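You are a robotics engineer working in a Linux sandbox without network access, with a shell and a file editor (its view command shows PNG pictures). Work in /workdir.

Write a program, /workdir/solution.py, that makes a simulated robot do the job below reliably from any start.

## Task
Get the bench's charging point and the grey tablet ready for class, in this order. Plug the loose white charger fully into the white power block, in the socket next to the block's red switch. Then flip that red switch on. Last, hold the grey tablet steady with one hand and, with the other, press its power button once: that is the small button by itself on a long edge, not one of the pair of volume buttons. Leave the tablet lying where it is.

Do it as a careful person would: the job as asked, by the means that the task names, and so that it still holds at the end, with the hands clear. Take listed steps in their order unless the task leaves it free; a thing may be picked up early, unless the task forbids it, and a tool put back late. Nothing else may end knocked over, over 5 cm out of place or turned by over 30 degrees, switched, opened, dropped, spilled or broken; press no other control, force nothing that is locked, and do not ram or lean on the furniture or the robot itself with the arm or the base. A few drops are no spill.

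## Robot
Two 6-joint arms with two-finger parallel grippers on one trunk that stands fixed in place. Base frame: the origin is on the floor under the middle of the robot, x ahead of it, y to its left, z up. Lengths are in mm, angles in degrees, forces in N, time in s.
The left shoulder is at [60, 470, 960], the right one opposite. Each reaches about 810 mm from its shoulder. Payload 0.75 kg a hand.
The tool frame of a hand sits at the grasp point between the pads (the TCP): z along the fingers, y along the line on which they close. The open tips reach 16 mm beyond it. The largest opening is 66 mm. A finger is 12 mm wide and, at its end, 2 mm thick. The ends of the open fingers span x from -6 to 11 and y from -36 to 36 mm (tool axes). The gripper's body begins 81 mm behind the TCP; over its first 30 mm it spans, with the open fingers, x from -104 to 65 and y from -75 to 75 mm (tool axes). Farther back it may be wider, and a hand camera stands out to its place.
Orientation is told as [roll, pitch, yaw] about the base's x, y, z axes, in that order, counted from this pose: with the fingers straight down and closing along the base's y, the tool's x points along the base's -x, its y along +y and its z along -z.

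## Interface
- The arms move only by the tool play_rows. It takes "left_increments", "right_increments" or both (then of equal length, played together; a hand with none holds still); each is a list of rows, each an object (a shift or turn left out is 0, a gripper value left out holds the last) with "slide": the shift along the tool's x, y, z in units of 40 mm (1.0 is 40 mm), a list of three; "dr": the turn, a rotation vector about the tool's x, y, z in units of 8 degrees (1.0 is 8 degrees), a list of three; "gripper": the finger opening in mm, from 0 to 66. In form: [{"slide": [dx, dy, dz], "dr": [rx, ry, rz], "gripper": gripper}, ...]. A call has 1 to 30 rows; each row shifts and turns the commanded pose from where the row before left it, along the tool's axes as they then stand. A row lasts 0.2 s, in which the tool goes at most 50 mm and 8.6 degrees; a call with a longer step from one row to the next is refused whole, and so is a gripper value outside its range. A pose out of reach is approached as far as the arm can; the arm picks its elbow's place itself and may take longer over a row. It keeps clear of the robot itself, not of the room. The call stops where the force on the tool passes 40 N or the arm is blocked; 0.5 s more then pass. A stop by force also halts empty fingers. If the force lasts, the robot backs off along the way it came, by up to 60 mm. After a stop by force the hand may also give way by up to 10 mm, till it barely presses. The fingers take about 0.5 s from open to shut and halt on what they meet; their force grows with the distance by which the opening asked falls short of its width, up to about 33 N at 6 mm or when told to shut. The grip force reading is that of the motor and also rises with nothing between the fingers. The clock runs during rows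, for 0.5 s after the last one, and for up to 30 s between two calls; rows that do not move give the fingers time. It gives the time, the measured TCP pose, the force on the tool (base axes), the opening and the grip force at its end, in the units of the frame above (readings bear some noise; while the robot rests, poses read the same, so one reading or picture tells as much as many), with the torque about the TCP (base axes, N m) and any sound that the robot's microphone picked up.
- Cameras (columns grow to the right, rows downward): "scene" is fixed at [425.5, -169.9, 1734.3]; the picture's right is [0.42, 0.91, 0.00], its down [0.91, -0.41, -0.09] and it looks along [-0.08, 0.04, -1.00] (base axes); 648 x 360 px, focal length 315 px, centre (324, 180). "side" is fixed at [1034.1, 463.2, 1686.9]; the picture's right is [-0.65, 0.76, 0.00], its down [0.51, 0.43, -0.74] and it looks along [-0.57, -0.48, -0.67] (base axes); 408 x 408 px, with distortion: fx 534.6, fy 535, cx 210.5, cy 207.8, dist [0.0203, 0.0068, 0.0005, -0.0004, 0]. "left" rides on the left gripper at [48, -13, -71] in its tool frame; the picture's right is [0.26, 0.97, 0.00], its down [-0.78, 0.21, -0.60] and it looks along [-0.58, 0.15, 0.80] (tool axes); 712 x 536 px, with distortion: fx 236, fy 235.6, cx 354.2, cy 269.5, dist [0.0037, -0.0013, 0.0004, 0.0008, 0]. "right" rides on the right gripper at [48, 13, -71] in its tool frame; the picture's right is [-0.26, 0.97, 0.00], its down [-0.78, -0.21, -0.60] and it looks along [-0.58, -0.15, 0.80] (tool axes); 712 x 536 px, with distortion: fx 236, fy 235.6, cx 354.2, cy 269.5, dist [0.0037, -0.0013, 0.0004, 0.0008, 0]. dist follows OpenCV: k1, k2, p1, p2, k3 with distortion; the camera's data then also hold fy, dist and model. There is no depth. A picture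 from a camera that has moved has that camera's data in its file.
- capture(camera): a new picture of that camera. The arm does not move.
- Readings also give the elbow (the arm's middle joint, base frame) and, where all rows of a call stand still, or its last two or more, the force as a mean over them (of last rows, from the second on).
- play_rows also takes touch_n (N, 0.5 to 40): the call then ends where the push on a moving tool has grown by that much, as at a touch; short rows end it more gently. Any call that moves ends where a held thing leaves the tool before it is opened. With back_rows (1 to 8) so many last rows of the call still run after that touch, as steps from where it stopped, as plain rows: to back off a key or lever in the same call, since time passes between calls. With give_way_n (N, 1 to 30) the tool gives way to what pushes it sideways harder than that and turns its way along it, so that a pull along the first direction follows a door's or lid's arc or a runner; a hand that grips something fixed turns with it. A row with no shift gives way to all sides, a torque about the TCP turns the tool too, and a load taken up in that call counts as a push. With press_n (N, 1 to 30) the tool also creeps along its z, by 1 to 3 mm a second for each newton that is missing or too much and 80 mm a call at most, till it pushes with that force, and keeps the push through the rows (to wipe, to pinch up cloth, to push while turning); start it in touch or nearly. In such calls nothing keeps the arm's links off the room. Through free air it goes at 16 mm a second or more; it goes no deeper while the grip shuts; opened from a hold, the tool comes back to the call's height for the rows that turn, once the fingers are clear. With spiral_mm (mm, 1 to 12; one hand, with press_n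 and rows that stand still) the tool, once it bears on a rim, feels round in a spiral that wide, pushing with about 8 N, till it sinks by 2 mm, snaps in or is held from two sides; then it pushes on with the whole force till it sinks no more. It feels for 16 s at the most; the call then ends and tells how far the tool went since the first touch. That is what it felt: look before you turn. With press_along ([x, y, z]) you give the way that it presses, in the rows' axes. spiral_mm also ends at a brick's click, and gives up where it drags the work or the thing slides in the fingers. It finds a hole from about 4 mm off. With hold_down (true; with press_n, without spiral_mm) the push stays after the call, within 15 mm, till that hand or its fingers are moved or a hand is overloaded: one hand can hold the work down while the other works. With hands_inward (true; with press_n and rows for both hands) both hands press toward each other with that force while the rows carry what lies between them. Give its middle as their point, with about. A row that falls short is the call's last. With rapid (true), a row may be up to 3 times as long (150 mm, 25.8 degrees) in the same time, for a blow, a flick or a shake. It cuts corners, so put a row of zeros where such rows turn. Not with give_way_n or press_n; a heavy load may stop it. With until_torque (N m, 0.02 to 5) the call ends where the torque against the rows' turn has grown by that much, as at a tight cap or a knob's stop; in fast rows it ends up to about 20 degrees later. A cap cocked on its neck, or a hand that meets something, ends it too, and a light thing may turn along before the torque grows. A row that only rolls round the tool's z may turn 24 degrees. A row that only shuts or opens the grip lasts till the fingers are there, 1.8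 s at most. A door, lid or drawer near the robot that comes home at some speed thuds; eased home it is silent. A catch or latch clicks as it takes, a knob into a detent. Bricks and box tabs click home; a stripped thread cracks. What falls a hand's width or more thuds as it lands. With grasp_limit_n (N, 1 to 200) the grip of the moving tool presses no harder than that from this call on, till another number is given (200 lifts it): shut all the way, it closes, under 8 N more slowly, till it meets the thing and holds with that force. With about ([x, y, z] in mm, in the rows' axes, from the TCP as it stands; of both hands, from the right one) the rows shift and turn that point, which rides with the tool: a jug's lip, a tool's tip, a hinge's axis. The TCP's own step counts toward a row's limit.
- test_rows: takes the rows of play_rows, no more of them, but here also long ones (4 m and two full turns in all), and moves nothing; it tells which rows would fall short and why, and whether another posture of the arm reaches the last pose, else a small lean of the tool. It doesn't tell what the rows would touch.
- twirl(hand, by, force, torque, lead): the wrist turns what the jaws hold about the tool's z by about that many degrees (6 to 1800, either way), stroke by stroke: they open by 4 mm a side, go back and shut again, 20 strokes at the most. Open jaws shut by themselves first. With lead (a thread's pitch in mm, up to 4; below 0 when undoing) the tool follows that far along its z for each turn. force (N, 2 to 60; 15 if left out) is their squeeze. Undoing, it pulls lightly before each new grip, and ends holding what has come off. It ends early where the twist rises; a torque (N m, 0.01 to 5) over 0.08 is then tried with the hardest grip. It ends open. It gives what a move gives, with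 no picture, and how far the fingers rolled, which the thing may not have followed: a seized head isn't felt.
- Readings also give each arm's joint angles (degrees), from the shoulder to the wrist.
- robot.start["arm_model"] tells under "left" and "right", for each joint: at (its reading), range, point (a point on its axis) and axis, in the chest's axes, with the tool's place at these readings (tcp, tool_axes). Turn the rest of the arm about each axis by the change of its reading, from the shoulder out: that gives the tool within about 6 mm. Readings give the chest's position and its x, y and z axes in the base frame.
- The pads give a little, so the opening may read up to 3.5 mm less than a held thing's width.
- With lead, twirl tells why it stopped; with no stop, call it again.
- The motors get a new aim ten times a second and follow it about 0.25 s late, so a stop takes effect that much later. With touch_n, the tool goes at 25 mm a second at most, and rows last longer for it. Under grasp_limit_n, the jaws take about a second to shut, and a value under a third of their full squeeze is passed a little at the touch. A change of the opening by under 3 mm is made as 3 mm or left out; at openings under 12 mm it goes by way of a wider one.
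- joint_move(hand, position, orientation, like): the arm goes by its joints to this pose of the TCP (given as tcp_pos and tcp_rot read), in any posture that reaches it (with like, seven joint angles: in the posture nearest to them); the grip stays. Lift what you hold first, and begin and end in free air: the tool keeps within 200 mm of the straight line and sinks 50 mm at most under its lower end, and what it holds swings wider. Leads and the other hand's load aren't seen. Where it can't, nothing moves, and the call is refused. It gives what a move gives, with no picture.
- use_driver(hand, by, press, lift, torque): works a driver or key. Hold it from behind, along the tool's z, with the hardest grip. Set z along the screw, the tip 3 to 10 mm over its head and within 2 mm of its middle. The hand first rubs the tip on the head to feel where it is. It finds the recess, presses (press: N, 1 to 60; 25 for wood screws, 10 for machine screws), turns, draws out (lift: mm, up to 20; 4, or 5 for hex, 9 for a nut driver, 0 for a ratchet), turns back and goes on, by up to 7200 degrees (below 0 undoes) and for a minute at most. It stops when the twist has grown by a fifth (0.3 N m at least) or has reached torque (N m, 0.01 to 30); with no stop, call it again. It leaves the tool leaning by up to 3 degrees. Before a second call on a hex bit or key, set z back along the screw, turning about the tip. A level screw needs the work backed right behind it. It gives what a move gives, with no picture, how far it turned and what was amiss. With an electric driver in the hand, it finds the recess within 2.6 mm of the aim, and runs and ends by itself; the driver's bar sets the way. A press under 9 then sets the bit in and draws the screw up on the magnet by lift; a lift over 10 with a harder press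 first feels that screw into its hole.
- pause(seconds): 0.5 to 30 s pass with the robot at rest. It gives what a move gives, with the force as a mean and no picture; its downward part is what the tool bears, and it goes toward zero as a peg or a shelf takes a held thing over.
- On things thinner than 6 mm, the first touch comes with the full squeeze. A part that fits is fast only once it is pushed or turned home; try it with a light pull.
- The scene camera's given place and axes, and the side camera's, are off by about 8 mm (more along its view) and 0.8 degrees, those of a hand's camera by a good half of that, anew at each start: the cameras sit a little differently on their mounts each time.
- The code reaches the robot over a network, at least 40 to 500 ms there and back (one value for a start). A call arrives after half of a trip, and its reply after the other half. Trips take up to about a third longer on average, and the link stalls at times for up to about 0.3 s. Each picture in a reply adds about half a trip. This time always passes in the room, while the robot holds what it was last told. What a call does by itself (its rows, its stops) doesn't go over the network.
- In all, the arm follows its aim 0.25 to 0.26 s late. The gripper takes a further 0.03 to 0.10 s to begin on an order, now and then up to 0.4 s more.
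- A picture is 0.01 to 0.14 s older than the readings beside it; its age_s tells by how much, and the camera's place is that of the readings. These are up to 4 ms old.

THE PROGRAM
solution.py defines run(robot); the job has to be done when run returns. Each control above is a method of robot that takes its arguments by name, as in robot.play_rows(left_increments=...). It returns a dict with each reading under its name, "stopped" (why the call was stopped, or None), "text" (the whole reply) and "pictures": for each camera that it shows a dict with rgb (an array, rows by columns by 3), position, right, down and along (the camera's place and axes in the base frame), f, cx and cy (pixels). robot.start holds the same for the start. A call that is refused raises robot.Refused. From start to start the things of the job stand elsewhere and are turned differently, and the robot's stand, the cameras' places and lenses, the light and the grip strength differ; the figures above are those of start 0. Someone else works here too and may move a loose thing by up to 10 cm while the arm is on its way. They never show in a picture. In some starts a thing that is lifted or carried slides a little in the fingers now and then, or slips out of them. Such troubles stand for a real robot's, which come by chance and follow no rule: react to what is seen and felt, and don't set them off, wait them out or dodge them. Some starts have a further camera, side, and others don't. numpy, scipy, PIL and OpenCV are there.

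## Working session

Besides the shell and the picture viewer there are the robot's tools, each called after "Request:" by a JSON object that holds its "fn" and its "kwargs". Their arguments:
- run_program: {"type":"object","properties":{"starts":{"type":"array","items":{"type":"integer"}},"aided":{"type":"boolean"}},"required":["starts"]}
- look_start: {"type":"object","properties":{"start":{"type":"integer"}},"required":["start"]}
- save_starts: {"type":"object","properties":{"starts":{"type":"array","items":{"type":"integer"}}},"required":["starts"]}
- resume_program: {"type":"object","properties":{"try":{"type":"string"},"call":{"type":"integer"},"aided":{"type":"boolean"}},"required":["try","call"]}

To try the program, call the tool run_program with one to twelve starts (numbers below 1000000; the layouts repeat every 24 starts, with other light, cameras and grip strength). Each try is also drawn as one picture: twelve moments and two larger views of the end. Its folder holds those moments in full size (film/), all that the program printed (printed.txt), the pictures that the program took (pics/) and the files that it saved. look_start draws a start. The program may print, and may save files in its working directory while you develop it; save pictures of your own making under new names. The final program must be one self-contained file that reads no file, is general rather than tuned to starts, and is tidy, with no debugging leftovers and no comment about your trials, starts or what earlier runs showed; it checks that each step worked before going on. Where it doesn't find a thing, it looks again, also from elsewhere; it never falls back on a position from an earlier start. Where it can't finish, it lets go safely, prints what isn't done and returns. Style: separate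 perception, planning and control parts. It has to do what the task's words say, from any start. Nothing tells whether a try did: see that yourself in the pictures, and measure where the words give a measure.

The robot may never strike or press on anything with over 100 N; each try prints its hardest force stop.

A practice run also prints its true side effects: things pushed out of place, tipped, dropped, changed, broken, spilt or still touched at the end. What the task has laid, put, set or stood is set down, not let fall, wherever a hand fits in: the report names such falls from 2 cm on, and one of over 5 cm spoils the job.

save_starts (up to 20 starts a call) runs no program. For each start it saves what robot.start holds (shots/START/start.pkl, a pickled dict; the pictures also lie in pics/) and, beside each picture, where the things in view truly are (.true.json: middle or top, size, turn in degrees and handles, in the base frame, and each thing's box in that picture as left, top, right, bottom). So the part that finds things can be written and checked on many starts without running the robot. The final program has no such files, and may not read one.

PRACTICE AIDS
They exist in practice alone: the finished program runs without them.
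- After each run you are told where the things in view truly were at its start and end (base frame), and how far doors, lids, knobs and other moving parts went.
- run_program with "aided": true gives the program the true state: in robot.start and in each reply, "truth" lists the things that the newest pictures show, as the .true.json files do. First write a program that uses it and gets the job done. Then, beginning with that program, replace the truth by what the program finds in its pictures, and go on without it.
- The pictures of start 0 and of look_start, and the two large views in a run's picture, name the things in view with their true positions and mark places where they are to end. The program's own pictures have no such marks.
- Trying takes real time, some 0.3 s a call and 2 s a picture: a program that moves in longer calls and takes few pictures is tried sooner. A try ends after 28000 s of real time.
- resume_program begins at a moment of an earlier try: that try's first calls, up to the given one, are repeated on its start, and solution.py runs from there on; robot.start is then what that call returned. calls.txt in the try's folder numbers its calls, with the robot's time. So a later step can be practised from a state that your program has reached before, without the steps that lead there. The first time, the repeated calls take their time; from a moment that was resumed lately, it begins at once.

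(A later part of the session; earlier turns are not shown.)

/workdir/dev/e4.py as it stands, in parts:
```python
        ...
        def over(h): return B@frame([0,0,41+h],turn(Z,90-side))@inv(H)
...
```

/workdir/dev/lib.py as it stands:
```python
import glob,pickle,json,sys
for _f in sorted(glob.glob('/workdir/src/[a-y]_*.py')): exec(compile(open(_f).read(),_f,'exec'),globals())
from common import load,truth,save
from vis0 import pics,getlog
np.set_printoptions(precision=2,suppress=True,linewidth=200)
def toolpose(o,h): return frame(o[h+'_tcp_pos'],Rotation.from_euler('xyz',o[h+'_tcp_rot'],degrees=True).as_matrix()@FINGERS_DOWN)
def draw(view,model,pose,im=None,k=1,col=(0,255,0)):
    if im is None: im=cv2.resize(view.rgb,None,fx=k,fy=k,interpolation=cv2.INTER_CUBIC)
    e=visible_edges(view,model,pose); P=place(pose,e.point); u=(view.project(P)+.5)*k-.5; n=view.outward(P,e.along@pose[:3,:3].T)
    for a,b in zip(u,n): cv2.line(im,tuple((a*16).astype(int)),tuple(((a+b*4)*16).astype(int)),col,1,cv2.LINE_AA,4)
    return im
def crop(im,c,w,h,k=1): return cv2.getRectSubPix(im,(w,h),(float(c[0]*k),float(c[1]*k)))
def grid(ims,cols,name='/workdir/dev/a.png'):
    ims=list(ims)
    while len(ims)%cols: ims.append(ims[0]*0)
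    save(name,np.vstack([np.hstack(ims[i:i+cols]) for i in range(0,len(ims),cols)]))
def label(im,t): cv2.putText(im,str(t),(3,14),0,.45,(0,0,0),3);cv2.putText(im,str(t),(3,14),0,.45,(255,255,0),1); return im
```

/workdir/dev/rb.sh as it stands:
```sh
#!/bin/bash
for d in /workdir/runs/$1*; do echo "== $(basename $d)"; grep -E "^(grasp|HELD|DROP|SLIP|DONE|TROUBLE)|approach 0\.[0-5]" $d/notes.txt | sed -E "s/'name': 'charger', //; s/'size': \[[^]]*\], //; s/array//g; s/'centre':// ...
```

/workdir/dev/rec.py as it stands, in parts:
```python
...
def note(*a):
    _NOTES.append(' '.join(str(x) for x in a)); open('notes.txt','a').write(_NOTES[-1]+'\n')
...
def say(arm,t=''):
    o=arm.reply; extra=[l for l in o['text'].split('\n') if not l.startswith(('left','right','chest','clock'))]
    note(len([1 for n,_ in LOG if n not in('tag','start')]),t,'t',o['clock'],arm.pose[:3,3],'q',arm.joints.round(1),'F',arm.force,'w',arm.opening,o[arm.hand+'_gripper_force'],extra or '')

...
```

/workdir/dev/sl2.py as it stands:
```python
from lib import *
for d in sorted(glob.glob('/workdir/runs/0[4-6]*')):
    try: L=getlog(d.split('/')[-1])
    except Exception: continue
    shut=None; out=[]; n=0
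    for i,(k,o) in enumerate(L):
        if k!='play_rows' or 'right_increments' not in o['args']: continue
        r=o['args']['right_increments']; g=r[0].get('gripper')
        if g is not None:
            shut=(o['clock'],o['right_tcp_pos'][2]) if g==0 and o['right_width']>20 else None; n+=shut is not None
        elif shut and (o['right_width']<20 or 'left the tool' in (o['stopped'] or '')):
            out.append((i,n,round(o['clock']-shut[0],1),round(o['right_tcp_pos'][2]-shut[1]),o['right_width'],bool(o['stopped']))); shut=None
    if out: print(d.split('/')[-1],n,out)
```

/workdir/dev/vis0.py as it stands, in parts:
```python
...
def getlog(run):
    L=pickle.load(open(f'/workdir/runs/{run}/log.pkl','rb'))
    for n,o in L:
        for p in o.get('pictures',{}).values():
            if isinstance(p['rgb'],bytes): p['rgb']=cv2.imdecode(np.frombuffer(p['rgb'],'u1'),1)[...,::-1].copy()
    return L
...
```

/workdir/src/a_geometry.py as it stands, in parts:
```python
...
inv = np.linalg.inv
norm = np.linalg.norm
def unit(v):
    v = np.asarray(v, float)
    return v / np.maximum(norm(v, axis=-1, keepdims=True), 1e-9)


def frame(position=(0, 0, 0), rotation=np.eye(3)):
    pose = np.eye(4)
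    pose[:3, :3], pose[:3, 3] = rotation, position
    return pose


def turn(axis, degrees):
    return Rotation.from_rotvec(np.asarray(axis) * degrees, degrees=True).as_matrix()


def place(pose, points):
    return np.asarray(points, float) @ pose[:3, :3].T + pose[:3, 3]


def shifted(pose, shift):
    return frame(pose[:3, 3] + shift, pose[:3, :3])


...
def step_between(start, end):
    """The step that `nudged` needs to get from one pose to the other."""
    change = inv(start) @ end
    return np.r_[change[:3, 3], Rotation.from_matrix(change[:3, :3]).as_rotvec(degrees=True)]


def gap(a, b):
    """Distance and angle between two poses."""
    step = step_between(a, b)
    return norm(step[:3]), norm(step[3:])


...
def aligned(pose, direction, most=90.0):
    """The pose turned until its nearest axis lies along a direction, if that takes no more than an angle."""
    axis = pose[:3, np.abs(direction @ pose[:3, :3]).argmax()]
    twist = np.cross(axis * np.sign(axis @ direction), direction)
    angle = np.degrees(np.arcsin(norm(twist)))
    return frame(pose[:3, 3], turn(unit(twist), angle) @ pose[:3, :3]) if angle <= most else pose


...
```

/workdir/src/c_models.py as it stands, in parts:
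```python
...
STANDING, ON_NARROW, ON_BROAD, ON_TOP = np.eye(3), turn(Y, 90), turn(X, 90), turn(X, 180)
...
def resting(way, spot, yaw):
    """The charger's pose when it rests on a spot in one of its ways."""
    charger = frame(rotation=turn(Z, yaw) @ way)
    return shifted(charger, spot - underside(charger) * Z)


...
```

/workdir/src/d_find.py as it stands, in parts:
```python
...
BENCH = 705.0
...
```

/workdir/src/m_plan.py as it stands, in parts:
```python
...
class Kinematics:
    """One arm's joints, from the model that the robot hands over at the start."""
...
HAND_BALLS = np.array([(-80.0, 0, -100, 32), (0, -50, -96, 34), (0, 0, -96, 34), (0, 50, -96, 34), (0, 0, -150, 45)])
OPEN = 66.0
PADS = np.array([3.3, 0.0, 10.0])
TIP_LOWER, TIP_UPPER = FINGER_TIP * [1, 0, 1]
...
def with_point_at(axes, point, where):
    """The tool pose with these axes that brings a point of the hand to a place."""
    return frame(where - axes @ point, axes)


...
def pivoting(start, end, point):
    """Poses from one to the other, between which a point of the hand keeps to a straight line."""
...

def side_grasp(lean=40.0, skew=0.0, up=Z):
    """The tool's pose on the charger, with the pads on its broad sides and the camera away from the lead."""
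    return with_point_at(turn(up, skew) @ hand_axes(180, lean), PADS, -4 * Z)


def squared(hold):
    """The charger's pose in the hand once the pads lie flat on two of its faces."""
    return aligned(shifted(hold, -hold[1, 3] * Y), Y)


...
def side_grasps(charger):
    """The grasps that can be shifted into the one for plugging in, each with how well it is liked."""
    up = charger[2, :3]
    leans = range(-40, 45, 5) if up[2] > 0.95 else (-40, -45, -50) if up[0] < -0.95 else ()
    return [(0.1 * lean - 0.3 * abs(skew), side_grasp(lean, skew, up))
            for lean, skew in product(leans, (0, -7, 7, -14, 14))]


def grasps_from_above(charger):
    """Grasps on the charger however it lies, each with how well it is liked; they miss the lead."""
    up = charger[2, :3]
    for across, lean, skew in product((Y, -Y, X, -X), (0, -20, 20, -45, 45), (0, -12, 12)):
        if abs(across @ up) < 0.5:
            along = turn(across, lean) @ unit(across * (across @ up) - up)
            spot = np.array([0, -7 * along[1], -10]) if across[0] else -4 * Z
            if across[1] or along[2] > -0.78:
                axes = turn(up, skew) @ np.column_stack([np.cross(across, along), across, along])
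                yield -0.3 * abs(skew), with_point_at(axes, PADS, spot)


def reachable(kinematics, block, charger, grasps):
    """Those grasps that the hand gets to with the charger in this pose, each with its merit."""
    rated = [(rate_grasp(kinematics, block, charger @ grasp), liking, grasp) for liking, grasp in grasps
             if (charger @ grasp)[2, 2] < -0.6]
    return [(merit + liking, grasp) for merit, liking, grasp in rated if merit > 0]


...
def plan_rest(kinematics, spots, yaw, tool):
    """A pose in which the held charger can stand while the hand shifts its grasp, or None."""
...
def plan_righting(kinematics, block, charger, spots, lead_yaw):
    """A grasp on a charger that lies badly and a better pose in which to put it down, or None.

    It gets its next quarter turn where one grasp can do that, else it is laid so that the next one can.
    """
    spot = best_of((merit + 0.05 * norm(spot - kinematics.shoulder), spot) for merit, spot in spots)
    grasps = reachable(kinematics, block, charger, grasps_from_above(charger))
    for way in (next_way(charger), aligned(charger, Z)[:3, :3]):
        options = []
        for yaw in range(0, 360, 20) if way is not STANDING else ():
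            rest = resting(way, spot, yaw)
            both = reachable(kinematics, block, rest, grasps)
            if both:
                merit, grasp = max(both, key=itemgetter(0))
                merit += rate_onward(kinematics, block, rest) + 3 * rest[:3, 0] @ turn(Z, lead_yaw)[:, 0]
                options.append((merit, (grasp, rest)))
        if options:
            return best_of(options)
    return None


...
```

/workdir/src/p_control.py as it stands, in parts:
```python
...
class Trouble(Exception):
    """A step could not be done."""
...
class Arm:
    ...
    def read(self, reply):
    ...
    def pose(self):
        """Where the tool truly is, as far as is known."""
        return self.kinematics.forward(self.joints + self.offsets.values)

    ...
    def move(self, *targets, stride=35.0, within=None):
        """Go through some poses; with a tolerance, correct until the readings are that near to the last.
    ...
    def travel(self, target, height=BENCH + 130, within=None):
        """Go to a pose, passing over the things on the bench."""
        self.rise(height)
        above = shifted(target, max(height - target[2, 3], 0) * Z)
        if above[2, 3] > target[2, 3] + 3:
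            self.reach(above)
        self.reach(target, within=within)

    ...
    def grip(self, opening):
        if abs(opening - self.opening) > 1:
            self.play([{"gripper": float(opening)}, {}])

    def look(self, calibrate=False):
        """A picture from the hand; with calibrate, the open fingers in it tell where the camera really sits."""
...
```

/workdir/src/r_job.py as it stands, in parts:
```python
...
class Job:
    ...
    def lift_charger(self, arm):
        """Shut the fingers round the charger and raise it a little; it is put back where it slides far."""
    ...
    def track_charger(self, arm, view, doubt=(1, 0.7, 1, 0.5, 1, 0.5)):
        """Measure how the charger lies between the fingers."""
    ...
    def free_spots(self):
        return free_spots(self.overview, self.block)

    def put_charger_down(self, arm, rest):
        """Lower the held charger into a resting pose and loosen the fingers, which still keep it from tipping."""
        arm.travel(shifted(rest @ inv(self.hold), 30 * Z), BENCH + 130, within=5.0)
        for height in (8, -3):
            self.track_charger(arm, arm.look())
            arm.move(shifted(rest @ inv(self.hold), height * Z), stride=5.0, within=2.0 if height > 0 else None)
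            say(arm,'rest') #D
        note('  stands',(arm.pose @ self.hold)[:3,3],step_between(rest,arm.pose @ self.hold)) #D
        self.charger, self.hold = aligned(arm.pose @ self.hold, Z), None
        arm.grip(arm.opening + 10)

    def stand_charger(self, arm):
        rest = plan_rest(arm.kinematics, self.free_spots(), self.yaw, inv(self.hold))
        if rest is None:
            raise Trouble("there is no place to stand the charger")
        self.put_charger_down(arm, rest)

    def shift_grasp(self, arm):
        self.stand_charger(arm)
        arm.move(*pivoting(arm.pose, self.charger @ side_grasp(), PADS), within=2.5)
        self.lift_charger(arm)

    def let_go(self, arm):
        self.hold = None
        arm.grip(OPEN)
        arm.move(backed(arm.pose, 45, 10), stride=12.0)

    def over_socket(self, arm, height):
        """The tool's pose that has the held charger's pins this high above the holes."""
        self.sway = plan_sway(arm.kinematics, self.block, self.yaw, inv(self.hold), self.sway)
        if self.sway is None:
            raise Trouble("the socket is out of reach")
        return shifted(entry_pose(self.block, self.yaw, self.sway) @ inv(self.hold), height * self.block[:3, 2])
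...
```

```bash
cd /workdir; cat > dev/ed.py <<'EOF'
def sub(f,a,b):
    f='/workdir/src/'+f; s=open(f).read(); assert s.count(a)==1,(f,a[:40],s.count(a)); open(f,'w').write(s.replace(a,b))
def between(f,a,b,new):
    f='/workdir/src/'+f; s=open(f).read(); i=s.index(a); j=s.index(b,i); open(f,'w').write(s[:i]+new+s[j:])
EOF
cd dev; python3 - <<'EOF'
from ed import *
f='m_plan.py'
sub(f,"def side_grasp(lean=40.0, skew=0.0, up=Z):","def side_grasp(lean=BEST_LEAN, skew=0.0, up=Z):")
sub(f,"OPEN = 66.0\n","OPEN, BEST_LEAN = 66.0, 40.0\n")
sub(f,"def squared(hold):",'''def lean_of(hold):
    return np.degrees(np.arctan2(-hold[2, 0], -hold[2, 2]))


def squared(hold):''')
sub(f,"(-40, -45, -50) if up[0]","range(-50, -25, 5) if up[0]")
between(f,"def grasps_from_above","def reachable",'''def grasps_from_above(charger, skews=(0, -12, 12), cants=(0,)):
    """Grasps on the charger however it lies, each with how well it is liked; they miss the lead."""
    up = charger[2, :3]
    for across, lean, skew, cant in product((Y, -Y, X, -X), (0, -20, 20, -45, 45), skews, cants):
        if abs(across @ up) < 0.5:
            along = turn(across, lean) @ unit(across * (across @ up) - up)
            spot = np.array([0, -7 * along[1], -10]) if across[0] else -4 * Z
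            if across[1] or along[2] > -0.78:
                axes = np.column_stack([np.cross(across, along), across, along]) @ turn(X, cant)
                yield -0.3 * (abs(skew) + abs(cant)), with_point_at(turn(up, skew) @ axes, PADS, spot)


''')
sub(f,"    grasps = reachable(kinematics, block, charger, grasps_from_above(charger))\n",
"""    grasps = (reachable(kinematics, block, charger, grasps_from_above(charger))
              or reachable(kinematics, block, charger, grasps_from_above(charger, (0, -20, 20), (0, -18, 18))))
""")
f='r_job.py'
between(f,"    def put_charger_down","    def let_go",'''    def put_charger_down(self, arm, rest):
        """Lower the held charger into a resting pose and loosen the fingers, which still keep it from tipping."""
        above = shifted(rest @ inv(self.hold), 30 * Z)
        if norm(above[:2, 3] - arm.pose[:2, 3]) > 30 or gap(above, arm.pose)[1] > 30:
            arm.travel(above, BENCH + 130, within=5.0)
            self.track_charger(arm, arm.look())
        arm.move(shifted(rest @ inv(self.hold), 8 * Z), stride=5.0, within=2.0)
        self.track_charger(arm, arm.look())
        arm.move(shifted(rest @ inv(self.hold), -3 * Z), stride=5.0)
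        say(arm,'rest') #D
        note('  stands',(arm.pose @ self.hold)[:3,3],step_between(rest,arm.pose @ self.hold),'lean',round(lean_of(self.hold))) #D
        self.charger, self.hold = aligned(arm.pose @ self.hold, Z), None
        arm.grip(arm.opening + 10)

    def place_to_stand(self, arm):
        rest = plan_rest(arm.kinematics, self.free_spots(), self.yaw, inv(self.hold))
        if rest is None:
            raise Trouble("there is no place to stand the charger")
        return rest

    def shift_grasp(self, arm):
        """Stand the charger and swing the hand round it, bit by bit, or the fingers would drag it over."""
        rest = self.place_to_stand(arm)
        for _ in range(8):
            lean = min(lean_of(self.hold) + 28, BEST_LEAN)
            self.put_charger_down(arm, rest)
            arm.move(*pivoting(arm.pose, self.charger @ side_grasp(lean), PADS), within=2.5)
            self.lift_charger(arm)
            if lean_of(self.hold) > BEST_LEAN - 10:
                break

''')
sub(f,"            self.stand_charger(arm)\n            self.let_go(arm)\n","            self.put_charger_down(arm, self.place_to_stand(arm))\n            self.let_go(arm)\n")
EOF
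cat > t56.py <<'EOF'
from lib import *
L=getlog('063_start129'); kin=Kinematics(L[0][1],'right')
for c,b in ((resting(turn(X,-90),np.array([605,-155,705.]),144),frame([590,-235,756.])),(resting(ON_BROAD,np.array([605,-155,705.]),144),frame([590,-235,756.])),(resting(turn(X,-90),np.array([665,-305,756.]),-149),frame([640,-290,756.]))):
    spot=[(.1*(q[1]-b[1,3]),q) for q in place(b,list(product((-230,-260,-290),(-15,10,35,60),[-51])))]
    r=plan_righting(kin,b,c,spot,-90.); print(r and (r[0][:3,:3],r[1][2]))
EOF
python3 t56.py; sed -i "s/PLACES=.*/PLACES=['bench','block']/" e35.py; ./mk.sh e35.py
```

```text
(array([[ 0.  ,  1.  ,  0.  ],
       [ 0.34,  0.  ,  0.94],
       [ 0.94,  0.  , -0.34]]), array([  0.,  -1.,   0., 720.]))
(array([[-0.32,  0.94,  0.12],
       [-0.34,  0.  , -0.94],
       [-0.88, -0.34,  0.32]]), array([ -0.,   1.,   0., 720.]))
(array([[ 0.15, -0.98, -0.15],
       [ 0.71, -0.  ,  0.71],
       [-0.69, -0.21,  0.69]]), array([  0.,   0.,  -1., 727.]))
```

Request:
{"fn": "run_program", "kwargs": {"starts": [113,114,116,126], "aided": true}}

```text
start 113: the program ran to its end; ended at 1199 s after 719 calls; force stops 0; side effects: charger was dropped, not set down; picture: runs/068_start113/film.png
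truly, at the start (base frame, mm): charger middle [362.0, -39.0, 736.0], turned -40.0 degrees; desk socket middle [627.0, -235.0, 746.0], turned -90.0 degrees; power block switch middle [547.0, -230.0, 748.0], turned to -12.0 degrees (shut -12.0, open 12.0); tablet middle [340.0, 120.0, 710.0], turned 90.0 degrees; grey tablet power button middle [418.0, 52.0, 712.0], slid to -0.0 (shut 0.0, open 0.0); charging plug middle [465.0, 101.0, 708.0], turned 0.0 degrees; charging lead middle [490.0, -23.0, 711.0]
truly, at the end (base frame, mm): charger middle [404.0, -174.0, 736.0], turned -86.0 degrees; desk socket middle [627.0, -235.0, 746.0], turned -90.0 degrees; power block switch middle [547.0, -230.0, 748.0], turned to -12.0 degrees (shut -12.0, open 12.0); tablet middle [340.0, 120.0, 710.0], turned 90.0 degrees; grey tablet power button middle [418.0, 52.0, 712.0], slid to -0.0 (shut 0.0, open 0.0); charging lead middle [368.0, -102.0, 721.0]; charging plug middle [471.0, 96.0, 708.0], turned -28.0 degrees; tablet middle [510.0, 615.0, 710.0], turned 176.0 degrees
truly, parts that move: power block switch turns from -12 (shut) to 12 (open) degrees: -12 at the start, -12 to -12 on the way, -12 at the end; grey tablet power button slides from 0 (shut) to 0 (open) mm: -0 at the start, -0 to -0 on the way, -0 at the end; spray bottle trigger turns from 0 (shut) to 20 (open) degrees: -0 at the start, -0 to -0 on the way, -0 at the end; grey tablet volume down button slides from 0 (shut) to 0 (open) mm: -0 at the start, -0 to -0 on the way, -0 at the end; grey tablet volume up button slides from 0 (shut) to 0 (open) mm: -0 at the start, -0 to -0 on the way, -0 at the end
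The charger slipped in the fingers; taking it anew.
The charger slipped in the fingers; taking it anew.
The charger slipped in the fingers; taking it anew.
The charger slipped in the fingers; taking it anew.
The charger slipped in the fingers; taking it anew.
The charger slipped in the fingers; taking it anew.
The charger slipped in the fingers; taking it anew.
The charger slipped in the fingers; taking it anew.
The charger slipped in the fingers; taking it anew.
The charger slipped in the fingers; taking it anew.
TROUBLE the charger would not go in

start 114: the program ran to its end; ended at 489 s after 253 calls; force stops 0; side effects: none; picture: runs/068_start114/film.png
truly, at the start (base frame, mm): charger middle [306.0, -75.0, 736.0], turned -6.0 degrees; desk socket middle [577.0, -235.0, 746.0], turned -90.0 degrees; power block switch middle [497.0, -230.0, 748.0], turned to -12.0 degrees (shut -12.0, open 12.0); tablet middle [290.0, 120.0, 710.0], turned 90.0 degrees; charging plug middle [415.0, 101.0, 708.0], turned 0.0 degrees; charging lead middle [416.0, -15.0, 710.0]; spray bottle trigger middle [730.0, 63.0, 930.0], turned to -0.0 degrees (shut 0.0, open 20.0); spray bottle middle [730.0, 100.0, 840.0], turned 90.0 degrees
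truly, at the end (base frame, mm): charger middle [577.0, -236.0, 770.0], turned -90.0 degrees; desk socket middle [577.0, -235.0, 746.0], turned -90.0 degrees; power block switch middle [497.0, -230.0, 748.0], turned to -12.0 degrees (shut -12.0, open 12.0); tablet middle [290.0, 120.0, 710.0], turned 90.0 degrees; tablet middle [460.0, 615.0, 710.0], turned 176.0 degrees; charging lead middle [440.0, -123.0, 733.0]; charging plug middle [418.0, 96.0, 708.0], turned -24.0 degrees; highlighter middle [671.0, 315.0, 713.0], turned 95.0 degrees; pen middle [680.0, 375.0, 710.0], turned -4.0 degrees; notebook middle [675.0, 500.0, 711.0], turned -93.0 degrees
truly, parts that move: power block switch turns from -12 (shut) to 12 (open) degrees: -12 at the start, -12 to -11.9 on the way, -12 at the end; spray bottle trigger turns from 0 (shut) to 20 (open) degrees: -0 at the start, -0 to -0 on the way, -0 at the end; grey tablet power button slides from 0 (shut) to 0 (open) mm: -0 at the start, -0 to -0 on the way, -0 at the end; grey tablet volume down button slides from 0 (shut) to 0 (open) mm: -0 at the start, -0 to -0 on the way, -0 at the end; grey tablet volume up button slides from 0 (shut) to 0 (open) mm: -0 at the start, -0 to -0 on the way, -0 at the end
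The charger slipped in the fingers; taking it anew.
The charger slipped in the fingers; taking it anew.

start 116: the program ran to its end; ended at 678 s after 343 calls; force stops 0; side effects: none; picture: runs/068_start116/film.png
truly, at the start (base frame, mm): charger middle [392.0, -140.0, 736.0], turned -59.0 degrees; desk socket middle [627.0, -285.0, 746.0], turned -90.0 degrees; power block switch middle [547.0, -280.0, 748.0], turned to -12.0 degrees (shut -12.0, open 12.0); tablet middle [340.0, 70.0, 710.0], turned 90.0 degrees; grey tablet power button middle [418.0, 2.0, 712.0], slid to -0.0 (shut 0.0, open 0.0); charging plug middle [465.0, 51.0, 708.0], turned 0.0 degrees; charging lead middle [515.0, -94.0, 711.0]; spray bottle trigger middle [780.0, 13.0, 930.0], turned to -0.0 degrees (shut 0.0, open 20.0)
truly, at the end (base frame, mm): charger middle [494.0, -234.0, 727.0], turned 73.0 degrees; desk socket middle [627.0, -285.0, 746.0], turned -90.0 degrees; power block switch middle [547.0, -280.0, 748.0], turned to -12.0 degrees (shut -12.0, open 12.0); tablet middle [340.0, 70.0, 710.0], turned 90.0 degrees; grey tablet power button middle [418.0, 2.0, 712.0], slid to -0.0 (shut 0.0, open 0.0); charging lead middle [478.0, -147.0, 723.0]; charging plug middle [469.0, 50.0, 708.0], turned -22.0 degrees; tablet middle [510.0, 565.0, 710.0], turned 176.0 degrees; spray bottle trigger middle [780.0, 13.0, 930.0], turned to -0.0 degrees (shut 0.0, open 20.0); spray bottle middle [780.0, 50.0, 840.0], turned 90.0 degrees
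truly, parts that move: power block switch turns from -12 (shut) to 12 (open) degrees: -12 at the start, -12 to -12 on the way, -12 at the end; grey tablet power button slides from 0 (shut) to 0 (open) mm: -0 at the start, -0 to -0 on the way, -0 at the end; spray bottle trigger turns from 0 (shut) to 20 (open) degrees: -0 at the start, -0 to -0 on the way, -0 at the end; grey tablet volume down button slides from 0 (shut) to 0 (open) mm: -0 at the start, -0 to -0 on the way, -0 at the end; grey tablet volume up button slides from 0 (shut) to 0 (open) mm: -0 at the start, -0 to -0 on the way, -0 at the end
The charger slipped in the fingers; taking it anew.
The charger slipped in the fingers; taking it anew.
The charger slipped in the fingers; taking it anew.
The charger slipped in the fingers; taking it anew.
TROUBLE the charger is out of reach

start 126: the program ran to its end; ended at 645 s after 266 calls; force stops 0; side effects: none; picture: runs/068_start126/film.png
truly, at the start (base frame, mm): charger middle [237.0, -100.0, 736.0], turned 145.0 degrees; desk socket middle [577.0, -235.0, 746.0], turned -90.0 degrees; power block switch middle [497.0, -230.0, 748.0], turned to -12.0 degrees (shut -12.0, open 12.0); tablet middle [290.0, 120.0, 710.0], turned 90.0 degrees; grey tablet power button middle [368.0, 52.0, 712.0], slid to -0.0 (shut 0.0, open 0.0); charging plug middle [415.0, 101.0, 708.0], turned 0.0 degrees; charging lead middle [448.0, -89.0, 710.0]; spray bottle trigger middle [730.0, 63.0, 930.0], turned to -0.0 degrees (shut 0.0, open 20.0); spray bottle middle [730.0, 100.0, 840.0], turned 90.0 degrees
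truly, at the end (base frame, mm): charger middle [303.0, -300.0, 727.0], turned -152.0 degrees; desk socket middle [577.0, -235.0, 746.0], turned -90.0 degrees; power block switch middle [497.0, -230.0, 748.0], turned to -12.0 degrees (shut -12.0, open 12.0); tablet middle [290.0, 120.0, 710.0], turned 90.0 degrees; charging plug middle [415.0, 101.0, 708.0], turned 2.0 degrees; tablet middle [460.0, 615.0, 710.0], turned 176.0 degrees; charging lead middle [451.0, -102.0, 710.0]; highlighter middle [671.0, 315.0, 713.0], turned 95.0 degrees; pen middle [680.0, 375.0, 710.0], turned -4.0 degrees
truly, parts that move: power block switch turns from -12 (shut) to 12 (open) degrees: -12 at the start, -12 to -12 on the way, -12 at the end; grey tablet power button slides from 0 (shut) to 0 (open) mm: -0 at the start, -0 to -0 on the way, -0 at the end; spray bottle trigger turns from 0 (shut) to 20 (open) degrees: -0 at the start, -0 to -0 on the way, -0 at the end; grey tablet volume up button slides from 0 (shut) to 0 (open) mm: -0 at the start, -0 to -0 on the way, -0 at the end; grey tablet volume down button slides from 0 (shut) to 0 (open) mm: -0 at the start, -0 to -0 on the way, -0 at the end
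The charger slipped in the fingers; taking it anew.
The charger slipped in the fingers; taking it anew.
The charger slipped in the fingers; taking it anew.
TROUBLE the charger was not found
```

```bash
cd /workdir; sed -i 's/DONE|TROUBLE)/DONE|TROUBLE|  stands)/; s/cut -c1-150; done/sed -E "s\/^ stands.*lean\/ L\/" | cut -c1-150 | awk '"'"'{ if ($1=="L") printf " L%s",$2; else printf "\\n%s",$0 }'"'"'; echo; done/' dev/rb.sh; dev/rb.sh 068
```

```text
== 068_start113

grasp 19 [371 -37 744] up [ 0 -0 1] -42 z [-0.6 0 -0.8] -> False | true [362, -39, 736] -40.0 0
SLIP 57
grasp 89 [458 -22 732] up [-1 0.1 -0 ] 132 z [0.9 0 0.3] -> [-1 -0 0] | true [442, -26, 732] 111.0 87 L-116
grasp 167 [ 399 -172 731] up [-1 -0 -0] -45 z [ 0.6 -0 -0.8] -> False | true [398, -177, 729] -57.0 95 L-56 L-18 L9
HELD 295 171.5 -89.0
DROP [ 436.14 -139.33 836.82] { [404, -193, 723], 'yaw': 98, 'tilt': 96, 
SLIP 304
grasp 335 [ 403 -195 723] up [ 0 -1 -0] 97 z [0 1 0] -> [ 0 -1 -0] | true [404, -193, 723] 98.0 96 L-155
grasp 419 [ 410 -177 723] up [-0.1 -1 -0.1] -88 z [0 0.7 0.8] -> [ 0 0 -1] | true [394, -176, 723] -87.0 90 L178
grasp 509 [ 409 -173 730] up [-0 0 -1] 18 z [0.7 0 0.7] -> [-1 0 0] | true [401, -170, 739] 18.0 172 L-135
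grasp 593 [ 405 -178 731] up [-1 0 -0] 56 z [ 0.6 -0 -0.8] -> False | true [406, -182, 727] 152.0 90 L-40 L-15 L7
SLIP 716
grasp 723 [ 435 -213 727] up [-1 0 0] 94 z [ 0.6 -0 -0.8] -> False | true [432, -204, 727] -180.0 90 L-41
SLIP 816
grasp 820 [ 430 -208 728] up [-1 -0 0] 91 z [ 1 0 -0] -> [-1 -0 0] | true [415, -201, 727] -123.0 90 L-89
grasp 916 [ 407 -179 729] up [-1 -0 -0] -61 z [ 0.6 -0 -0.8] -> False | true [405, -184, 727] -143.0 90 L-41 L-15 L13
HELD 1053 592.7 -91.0
DROP [ 602.98 -226.86 820.44] { [617, -254, 773], 'yaw': -101, 'tilt': 90, 
SLIP 1062
grasp 1095 [ 632 -264 771] up [ 0 -1 -0] -104 z [0 0.7 0.7] -> [ 0 0 -1] | true [617, -254, 773] -102.0 90 L177
grasp 1175 [ 408 -175 727] up [-0 0 -1] 19 z [0.7 0 0.7] -> [-1 0 0] | true [400, -174, 736] 20.0 180 L-136
grasp 1263 [ 406 -172 729] up [-1 -0 -0] 95 z [ 0.6 -0 -0.8] -> False | true [405, -178, 727] 119.0 90 L-40 L-15 L13
SLIP 1391
grasp 1398 [ 406 -233 731] up [-1 0 0] -23 z [ 0.6 -0 -0.8] -> False | true [403, -224, 727] -52.0 90 L-41
SLIP 1493
grasp 1497 [ 362 -210 720] up [ 0 1 -0] -86 z [ 0 -0.7 0.7] -> [ 0 0 -1] | true [364, -209, 720] -85.0 90
SLIP 1552
grasp 1558 [ 362 -213 722] up [-0 1 0] -89 z [ 0 -0.7 0.7] -> [ 0 0 -1] | true [364, -212, 720] -89.0 90 L-180
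grasp 1670 [ 406 -172 730] up [-0 -0.1 -1 ] -77 z [0.7 0 0.7] -> [-1 0 0] | true [397, -171, 739] -76.0 172 L-132
grasp 1754 [ 407 -173 730] up [-1 0 -0] 9 z [ 0.6 -0 -0.8] -> False | true [405, -178, 727] 147.0 90 L-40 L9
SLIP 1856
grasp 1863 [ 412 -240 724] up [-1 0 -0] 117 z [ 0.7 -0 -0.7] -> False | true [398, -232, 727] -85.0 90 L-45 L-15 L13
SLIP 2001
grasp 2035 [ 328 -220 723] up [ 0 1 -0] -127 z [ 0 -0.7 0.7] -> [ 0 0 -1] | true [328, -225, 724] -127.0 90 L-179
== 068_start114

grasp 19 [311 -75 743] up [-0 -0 1] -3 z [-0.6 0 -0.8] -> False | true [306, -75, 736] -6.0 0
HELD 59 40.3 -88.0
DROP [ 445.51 -138.99 842.38] { [484, -71, 739], 'yaw': 9, 'tilt': 168, 
SLIP 68
grasp 99 [491 -70 730] up [ 0 -0.2 -1 ] 10 z [0.7 0 0.7] -> [-1 0 0] | true [484, -71, 739] 9.0 168 L-136
grasp 177 [ 355 -179 732] up [-1 0 -0] -55 z [ 0.6 -0 -0.8] -> False | true [350, -186, 727] 89.0 90 L-40 L-11 L17 L24
HELD 325 193.4 -91.0
DROP [ 572.87 -234.4 818.05] { [552, -235, 787], 'yaw': -98, 'tilt': 11, 
SLIP 334
grasp 611 [ 488 -210 769] up [ 0 1 -0] -105 z [ 0 -1 0] -> [ 0 1 -0] | true [490, -212, 768] -109.0 101
 approach 0.21 184 [-4.26 0.06 2.62 0.07 1.03 -0.1 ] [ 2.98 5.33 0.86 -0.35 0.01 0.87]
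grasp 664 [ 476 -221 804] up [ 0 -0 1] 180 z [-0.6 0 -0.8] -> False | true [397, -249, 727] 133.0 90
 approach 0.55 132 [-7.65 11.76 -3.53 2.59 0.16 0.06] [-10.04 8.41 -85.97 -2.06 -0.35 1.51]
grasp 699 [ 482 -255 794] up [-0 -0 1] -179 z [-0.6 0 -0.8] -> False | true [397, -249, 727] 133.0 90
 approach 0.42 134 [-11.32 4.4 0.82 -2.59 -0.56 1.03] [ 0.52 9.75 -83.03 2.34 -0.5 -0.68]
grasp 764 [ 398 -245 728] up [-1 0 0] -151 z [ 0.6 -0 -0.8] -> False | true [397, -249, 727] 133.0 90 L-40 L-14 L7
HELD 890 413.7 -87.0
DONE { [577, -236, 770], 'yaw': -90, 'tilt': 0, 
== 068_start116

grasp 19 [ 405 -149 745] up [0 0 1] -63 z [-0.6 0 -0.8] -> False | true [392, -140, 736] -59.0 0
SLIP 58
grasp 146 [ 439 -120 726] up [0.2 1 0 ] 129 z [ 0 -0.7 0.7] -> [ 0 0 -1] | true [416, -118, 729] -48.0 84 L180
grasp 246 [ 412 -225 728] up [-0 -0 -1] 138 z [0 0 1] -> [-0 -0 -1] | true [399, -221, 736] 140.0 180 L-180
grasp 332 [ 412 -223 728] up [-0 -0 -1] -83 z [0.7 0 0.7] -> [-1 0 0] | true [398, -217, 736] -81.0 180 L-142
grasp 428 [ 412 -230 729] up [-1 0 0] 75 z [ 0.6 -0 -0.8] -> False | true [400, -234, 727] 7.0 90 L-42 L-37
SLIP 531
grasp 537 [ 396 -238 729] up [-1 0 0] -16 z [ 0.8 0.2 -0.6] -> False | true [390, -228, 727] 88.0 90 L-52 L-23 L-6 L11
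HELD 693 435.4 -102.0
DROP [ 448.61 -132.08 837.36] { [619, -81, 720], 'yaw': 110, 'tilt': 90, 
SLIP 702
grasp 767 [642 -87 721] up [-0 1 -0] 109 z [ 0 -0.7 0.7] -> [ 0 0 -1] | true [619, -81, 720] 110.0 90 L179
grasp 865 [ 410 -225 728] up [-0 0 -1] -80 z [0.7 0 0.7] -> [-1 0 0] | true [397, -219, 736] -79.0 180 L-136
grasp 963 [ 410 -225 729] up [-1 0 -0] 130 z [ 0.6 -0 -0.8] -> False | true [398, -229, 727] -88.0 90 L-66
SLIP 1051
== 068_start126

grasp 19 [ 248 -101 746] up [0 0 1] 145 z [ 0.3 -0 -0.9] -> False | true [237, -100, 736] 145.0 0 L-18 L9 L29
HELD 137 82.4 -91.0
DROP [404.54 -70.24 837.51] { [433, 9, 720], 'yaw': 145, 'tilt': 90, 
SLIP 146
grasp 177 [450 9 722] up [0 1 0] 146 z [ 0.1 -0.7 0.7] -> [ 0 0 -1] | true [433, 9, 720] 145.0 90
 approach 0.59 184 [-1.35 -0.03 0.61 -0.27 1.43 0.11] [ 0.11 -1.04 0.38 -1.18 -0.32 0.94] L-172
grasp 272 [ 360 -202 727] up [-0 0 -1] -105 z [0.7 0 0.7] -> [-1 0 0] | true [350, -196, 736] -105.0 180 L-134
grasp 365 [ 360 -206 726] up [-1 -0 0] 103 z [ 0.6 -0 -0.8] -> False | true [351, -209, 727] -177.0 90 L-43 L-41 L-13 L15
SLIP 515
grasp 549 [ 261 -280 721] up [-0 1 0] -107 z [ 0 -0.7 0.7] -> [ 0 0 -1] | true [260, -279, 720] -108.0 90
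SLIP 603
grasp 659 [ 307 -293 729] up [-1 0.1 -0.1] -31 z [1 0 0.1] -> [-1 -0 0] | true [303, -300, 727] -152.0 46
 approach 0.57 166 [-0.13 -0.85 1.25 -0.35 0.15 0.85] [ -1.15 -5.15 -77.89 -0.58 0.44 0.09]
```

```bash
cd /workdir/dev; sed -i "s#glob.glob('/workdir/runs/0\[4-6\]\*')#glob.glob('/workdir/runs/'+sys.argv[1]+'*')#" sl2.py; python3 sl2.py 068; cd ..; p(){ sed -n "/^grasp $2 /,/^SLIP $3/p" runs/068_start$1/notes.txt | grep -v approach | sed -E "s/ q \[[^]]*\]//; s/  +/ /g; s/F \[[^]]*\]//" | cut -c1-130; }; p 113 593 716; p 113 723 816; p 113 1263 1391; p 113 1754 1856;  p 116 428 531; p 116 963 1051; p 126 365 515
```

```text
068_start113 36 [(57, 1, 4.3, 110, 0.0, True), (1552, 27, 2.1, 25, 0.0, True)]
068_start116 15 [(58, 1, 4.9, 96, 0.0, True), (531, 7, 2.3, 27, 5.5, True)]
068_start126 12 [(515, 11, 3.7, 84, 0.0, True), (603, 12, 3.9, 101, 0.0, True)]
grasp 593 [ 405. -178. 731.] up [-1. 0. -0.] 56 z [ 0.6 -0. -0.8] -> False | true [406.0, -182.0, 727.0] 152.0 90
206 shut t 364.1 [ 403.76 -179.06 735.15]  w 29.0 26.4 
 hold 0.7 0.7 [-0.54 0.49 0.55 -0.18 0.12 -0.03] [-0.59 -0.47 -5.99] [-124.08 7.5 123.26] 90
 hold 0.78 0.78 [-0.22 0.03 0.69 -0.14 -0.05 -0.23] [-0.37 -0.01 -6.68] [-0.04 0. 0. ] 2
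 hold 0.78 0.78 [-0.07 -0.02 0.08 -0.12 0.19 -0.25] [-0.28 0.04 -6.76] [ 0.46 0.65 -0. ] 2
215 rest t 378.9 [ 404.07 -192.84 742.23]  w 29.0 25.6 
 stands [ 404.06 -202.1 743.49] [-1.68 0.2 -2.51 0.23 -0.04 -0.11] lean -40
218 shut t 383.2 [ 402.94 -195.77 748.01]  w 30.0 26.0 
 hold 0.52 0.52 [ 5.83 -1.1 1.36 -0.31 3.59 -0.44] [-6.49 1.08 -6.34] [-0.82 3.72 0.03] 1
 hold 0.53 0.6 [ 0.12 -0.82 0.36 -0.18 -0.07 -0.28] [-6.61 0.81 -6.69] [ 0.22 -0.18 0. ] 5
224 rest t 389.2 [ 404.59 -188.97 746.13]  w 30.0 26.8 
 stands [ 403.8 -201.42 744.03] [-2.36 -0.06 -1.97 0. 0.13 -0.18] lean -15
227 shut t 394.1 [ 403.31 -199.32 750.34]  w 29.5 25.8 
 hold 0.34 0.65 [16.02 -1.86 2.12 -0.15 5.88 -0.05] [-16.88 1.86 -7.93] [-0.36 5.91 0.02] 7
 hold 0.64 0.66 [-0.15 -1.59 -0. -0.26 -0.07 0.01] [-16.73 1.63 -7.91] [-0.19 -0.27 -0. ] 2
232 rest t 399.5 [ 406. -184.62 746.84]  w 29.5 26.1 
 stands [ 404.38 -203.45 744.47] [-0.32 0.53 -1.53 -0.01 -0.13 -0.09] lean 7
235 shut t 405.2 [ 404.67 -204.96 752.85]  w 0.0 22.6 
SLIP 716
grasp 723 [ 435. -213. 727.] up [-1. 0. 0.] 94 z [ 0.6 -0. -0.8] -> False | true [432.0, -204.0, 727.0] -180.0 90
252 shut t 436.5 [ 430.78 -220.73 733.86]  w 29.0 26.0 
 hold 0.86 0.84 [-1.17 0.43 -0.62 -0.02 1.06 -0.14] [ 0.83 -0.43 -1.94] [-125.1 5.93 123.8 ] 90
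 hold 0.8 0.78 [ 1.23 0.16 -1.92 -0.15 0.57 -0. ] [-0.41 -0.16 -0.03] [-0.17 0.28 0. ] 2
 hold 0.83 0.81 [ 0.14 0.27 -0.23 -0.16 -0.35 -0.11] [-0.55 -0.27 0.2 ] [-0.27 -0.55 -0. ] 2
264 rest t 454.1 [ 403.88 -194.12 750.68]  w 29.0 25.7 
 stands [ 404.19 -203.72 745.1 ] [-0.05 0.34 -0.9 0.52 0.29 -0.25] lean -41
267 shut t 459.0 [ 403.97 -198.3 749.34]  w 30.0 26.7 
 hold 0.53 0.86 [ -0.38 0.28 -34.44 0.33 -25.17 0.15] [12.93 -0.13 26.24] [ -0.63 -25.44 -0.14] 65
SLIP 816
grasp 1263 [ 406. -172. 729.] up [-1. -0. -0.] 95 z [ 0.6 -0. -0.8] -> False | true [405.0, -178.0, 727.0] 119.0 90
431 shut t 730.8 [ 403.26 -173.16 734.3 ]  w 29.0 25.6 
 hold 0.78 0.78 [ 0.25 -0.08 -0.42 0.04 0.01 -0.18] [ 0.78 0.08 -4.42] [ 79. 62.36 -78.49] 90
 hold 0.81 0.78 [-0.08 -0.36 0.52 0.24 0.24 -0.16] [ 0.88 0.34 -4.94] [ 0.28 0.32 -0. ] 2
 hold 0.8 0.83 [-0.03 -0.38 0.02 0.19 0.09 -0.21] [ 0.91 0.36 -4.95] [-0.45 0.33 0. ] 2
443 rest t 748.8 [ 405.46 -192.17 745.85]  w 29.0 26.3 
 stands [ 405.16 -200.23 745.22] [-2.31 1.27 -0.78 0.38 0.56 0.3 ] lean -40
446 shut t 753.5 [ 403.66 -194.98 750.06]  w 29.0 25.1 
 hold 0.81 0.82 [ 2.87 -0.03 -0.34 -0.07 2.94 -0.64] [-2.87 0.01 -4.2 ] [-1.17 2.96 0.03] 5
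 hold 0.83 0.82 [ 0.11 -0.01 -0.03 -0.11 0.34 -0.69] [-2.95 -0.02 -4.2 ] [-0.51 0.46 0. ] 2
451 rest t 759.0 [ 403.75 -193.85 748.66]  w 29.0 25.3 
 stands [ 403.84 -202.6 744.09] [ 0.05 -0.04 -1.91 0.06 -0.29 -0.08] lean -15
454 shut t 763.7 [ 403.03 -200.99 752.35]  w 30.0 26.2 
 hold 0.62 0.63 [ 4.7 0.09 1.87 -0.04 0.93 -0.05] [-6.35 -0.09 -4.64] [-0.64 1.17 0.01] 12
 hold 0.64 0.63 [ 0.14 0.15 0.16 0.03 0.18 -0.1 ] [-6.48 -0.16 -4.83] [ 0.37 0.11 -0. ] 11
460 rest t 770.0 [ 405.27 -193.49 751.55]  w 30.0 26.0 
 stands [ 405.48 -201.01 745.91] [-1.53 1.6 -0.09 0.17 -0.06 0.25] lean 13
464 shut t 776.7 [ 407.13 -203.9 752.95]  w 2.0 26.1 
SLIP 1391
grasp 1754 [ 407. -173. 730.] up [-1. 0. -0.] 9 z [ 0.6 -0. -0.8] -> False | true [405.0, -178.0, 727.0] 147.0 90
601 shut t 1015.5 [ 403.61 -172.06 735.32]  w 29.0 26.3 
 hold 0.7 0.67 [-0.26 0.25 -0.32 -0.04 -0.51 -0.18] [-0.44 -0.25 -2.78] [-42.81 82.08 42.5 ] 90
 hold 0.85 0.84 [ 0.31 0.08 0.32 0.01 0.29 -0.2 ] [-0.73 -0.08 -3.1 ] [ 0.26 0.26 -0. ] 2
 hold 0.82 0.82 [ 0.04 0.09 -0.04 0.06 -0.06 -0.2 ] [-0.77 -0.1 -3.05] [ 0.42 0.16 -0. ] 2
610 rest t 1030.6 [ 404.15 -191.54 745.49]  w 29.0 26.2 
 stands [ 404.29 -201.22 742.88] [-1.33 0.4 -3.12 -0.15 0.35 0.1 ] lean -40
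613 shut t 1035.5 [ 403.4 -196.77 748.55]  w 31.5 26.2 
 hold 0.4 0.46 [-2.59 0.03 -1.74 0.13 -0.54 -0.02] [ 2.86 -0.03 -1.68] [-0.75 -0.61 -0. ] 44
 hold 0.36 0.45 [-16.49 -0.22 -17.38 0.07 -19.38 0.03] [23.46 0.22 8.4 ] [ -0.09 -19.46 -0.02] 45
619 rest t 1042.0 [ 403.3 -222.52 762.65]  w 31.5 26.5 
 stands [ 402.99 -200.76 743.96] [-1.79 -0.89 -2.04 0.02 0.23 0.22] lean 9
622 shut t 1047.2 [ 403.68 -201.69 749.88]  w 2.0 26.1 
SLIP 1856
grasp 428 [ 412. -230. 729.] up [-1. 0. 0.] 75 z [ 0.6 -0. -0.8] -> False | true [400.0, -234.0, 727.0] 7.0 90
142 shut t 289.7 [ 409.99 -231.05 737.85]  w 29.2 32.6 
 hold 0.57 0.58 [0.08 1.36 2.49 0.14 0.91 0. ] [ 1.07 -1.38 -6.01] [ 113.35 26.43 -111.25] 90
 hold 0.65 0.65 [-0.41 0.45 1.02 -0.21 0.38 -0.54] [ 1.53 -0.41 -7.02] [-0.08 0.37 0. ] 2
 hold 0.71 0.71 [-0.11 0.41 0.14 0.11 0.54 -0.66] [ 1.7 -0.4 -7.14] [ 0.38 0.55 -0. ] 2
151 rest t 307.2 [ 412.26 -213.14 746.04]  w 29.2 32.9 
 stands [ 412.79 -220.57 747.91] [-2.56 3.07 1.91 0.94 0.24 0.51] lean -42
154 shut t 312.3 [ 414.41 -214.46 754.87]  w 29.9 31.3 
 hold 0.28 0.62 [ 6.95 -1.51 0.32 0.03 23.26 -0.4 ] [-5.91 1.46 -5.45] [ 0.05 23.48 -0.01] 14
 hold 0.61 0.6 [-0.04 -1.46 0.07 0.12 0.36 -0.37] [-5.83 1.41 -5.56] [-0.06 0. 0. ] 9
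160 rest t 320.5 [ 413.61 -205.58 748.41]  w 29.2 28.9 
 stands [ 412.2 -220.03 747.88] [-3.1 2.47 1.88 0.26 0.22 -0.2 ] lean -37
164 shut t 327.0 [ 412.42 -215.33 754.53]  w 29.4 33.4 
SLIP 531
grasp 963 [ 410. -225. 729.] up [-1. 0. -0.] 130 z [ 0.6 -0. -0.8] -> False | true [398.0, -229.0, 727.0] -88.0 90
321 shut t 624.1 [ 411.12 -222.74 739.03]  w 29.2 33.0 
 hold 0.81 0.81 [-0.94 0.58 -0.87 -0.1 1.94 -0.33] [ 0.58 -0.57 -4.06] [-125.33 8.02 121.23] 90
 hold 0.3 0.79 [10.2 -0.49 -3. -0.28 22.88 -0.24] [-8.46 0.47 -4.72] [ 0.14 23.87 -0.03] 22
 hold 0.8 0.81 [ 0.83 -0.21 -1.71 0.06 1. 0.14] [-9.24 0.23 -3.17] [ 4.55 5.88 -0.23] 7
333 rest t 653.4 [ 428.29 -178.74 814.79]  w 29.0 33.1 
 stands [ 427.99 -198.57 814.46] [-24.57 18.27 68.46 5.43 7.01 0.14] lean -66
336 shut t 660.1 [ 426.95 -192.54 819.78]  w 0.0 25.6 
SLIP 1051
grasp 365 [ 360. -206. 726.] up [-1. -0. 0.] 103 z [ 0.6 -0. -0.8] -> False | true [351.0, -209.0, 727.0] -177.0 90
144 shut t 233.5 [ 356.56 -206.21 735.21]  w 29.2 26.9 
 hold 0.81 0.78 [-0.08 -0.42 -0.44 0.04 1.49 0.73] [ 1.3 0.4 -4.75] [ 115.26 24.46 -111.63] 90
 hold 0.78 0.79 [ 4.18 -0.29 0.09 0.01 0.68 -0.62] [-2.83 0.26 -4.87] [ 0.15 0.87 -0. ] 2
 hold 0.76 0.78 [ 0.12 -0.24 -0.11 0.08 0.32 -0.43] [-2.92 0.21 -4.78] [ 0.06 0.25 -0. ] 2
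154 rest t 249.5 [ 330.93 -246.03 744.98]  w 29.2 26.6 
 stands [ 330.82 -258.15 744.61] [-0.92 1.36 -1.39 0.31 0.08 0.2 ] lean -43
158 shut t 254.4 [ 329.87 -253.89 749.06]  w 31.2 27.0 
 hold 0.37 0.51 [-6.17 0.92 -2.57 -0.19 27.91 -0.26] [ 6.91 -0.89 2.25] [-0.66 27.97 0.16] 2
 hold 0.61 0.65 [ 0.26 -0.39 3.95 0.1 -0.19 -0.18] [ 6.64 0.41 -1.71] [ 0.24 0.07 -0. ] 28
163 rest t 259.9 [ 329.77 -256.86 746.22]  w 31.2 26.9 
 stands [ 329.37 -259.31 742.59] [ 0.24 -0.1 -3.41 -0.17 -0.4 0.03] lean -41
167 shut t 265.2 [ 328.76 -254.9 747.14]  w 33.2 26.8 
 hold 0.19 0.23 [-2.24 -0.62 2.56 0.09 -0.16 0.01] [ 2.93 0.61 -6.52] [-0.18 0.09 0. ] 7
 hold 0.21 0.35 [ -4.07 -1.31 5.22 0.23 -35.28 0.01] [ -1.39 1.27 -10.25] [ -0.06 -35.35 -0.02] 7
172 rest t 270.2 [ 328.8 -254.56 747.82]  w 33.2 27.1 
 stands [ 329.17 -259.3 742.76] [ 0.24 -0.29 -3.24 -0.28 -0.11 -0.05] lean -13
176 shut t 276.4 [ 327.14 -260.4 749.47]  w 31.0 27.2 
 hold 0.17 0.37 [ 8.11 -0.26 1.36 0.4 -27.48 0.04] [-8.8 0.26 0.1 ] [ 0.38 -27.33 0.09] 7
 hold 0.17 0.32 [-10.23 -0.3 17.88 0.22 5.05 0.01] [ 12.24 0.22 -19.49] [ 0.12 4.96 -0.01] 7
183 rest t 283.8 [ 327.4 -258.47 749.51]  w 31.0 27.1 
 stands [ 328.9 -258.75 741.6 ] [-0.31 -0.57 -4.4 -0.38 0.02 -0.34] lean 15
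186 shut t 289.1 [ 327.36 -261.82 747.08]  w 29.0 27.4 
 hold 0.14 0.25 [ 5.36 -0.35 14.25 0.3 2.34 -0.06] [ -5.8 0.25 -18.77] [ 0.48 3. -0.01] 13
SLIP 515
```

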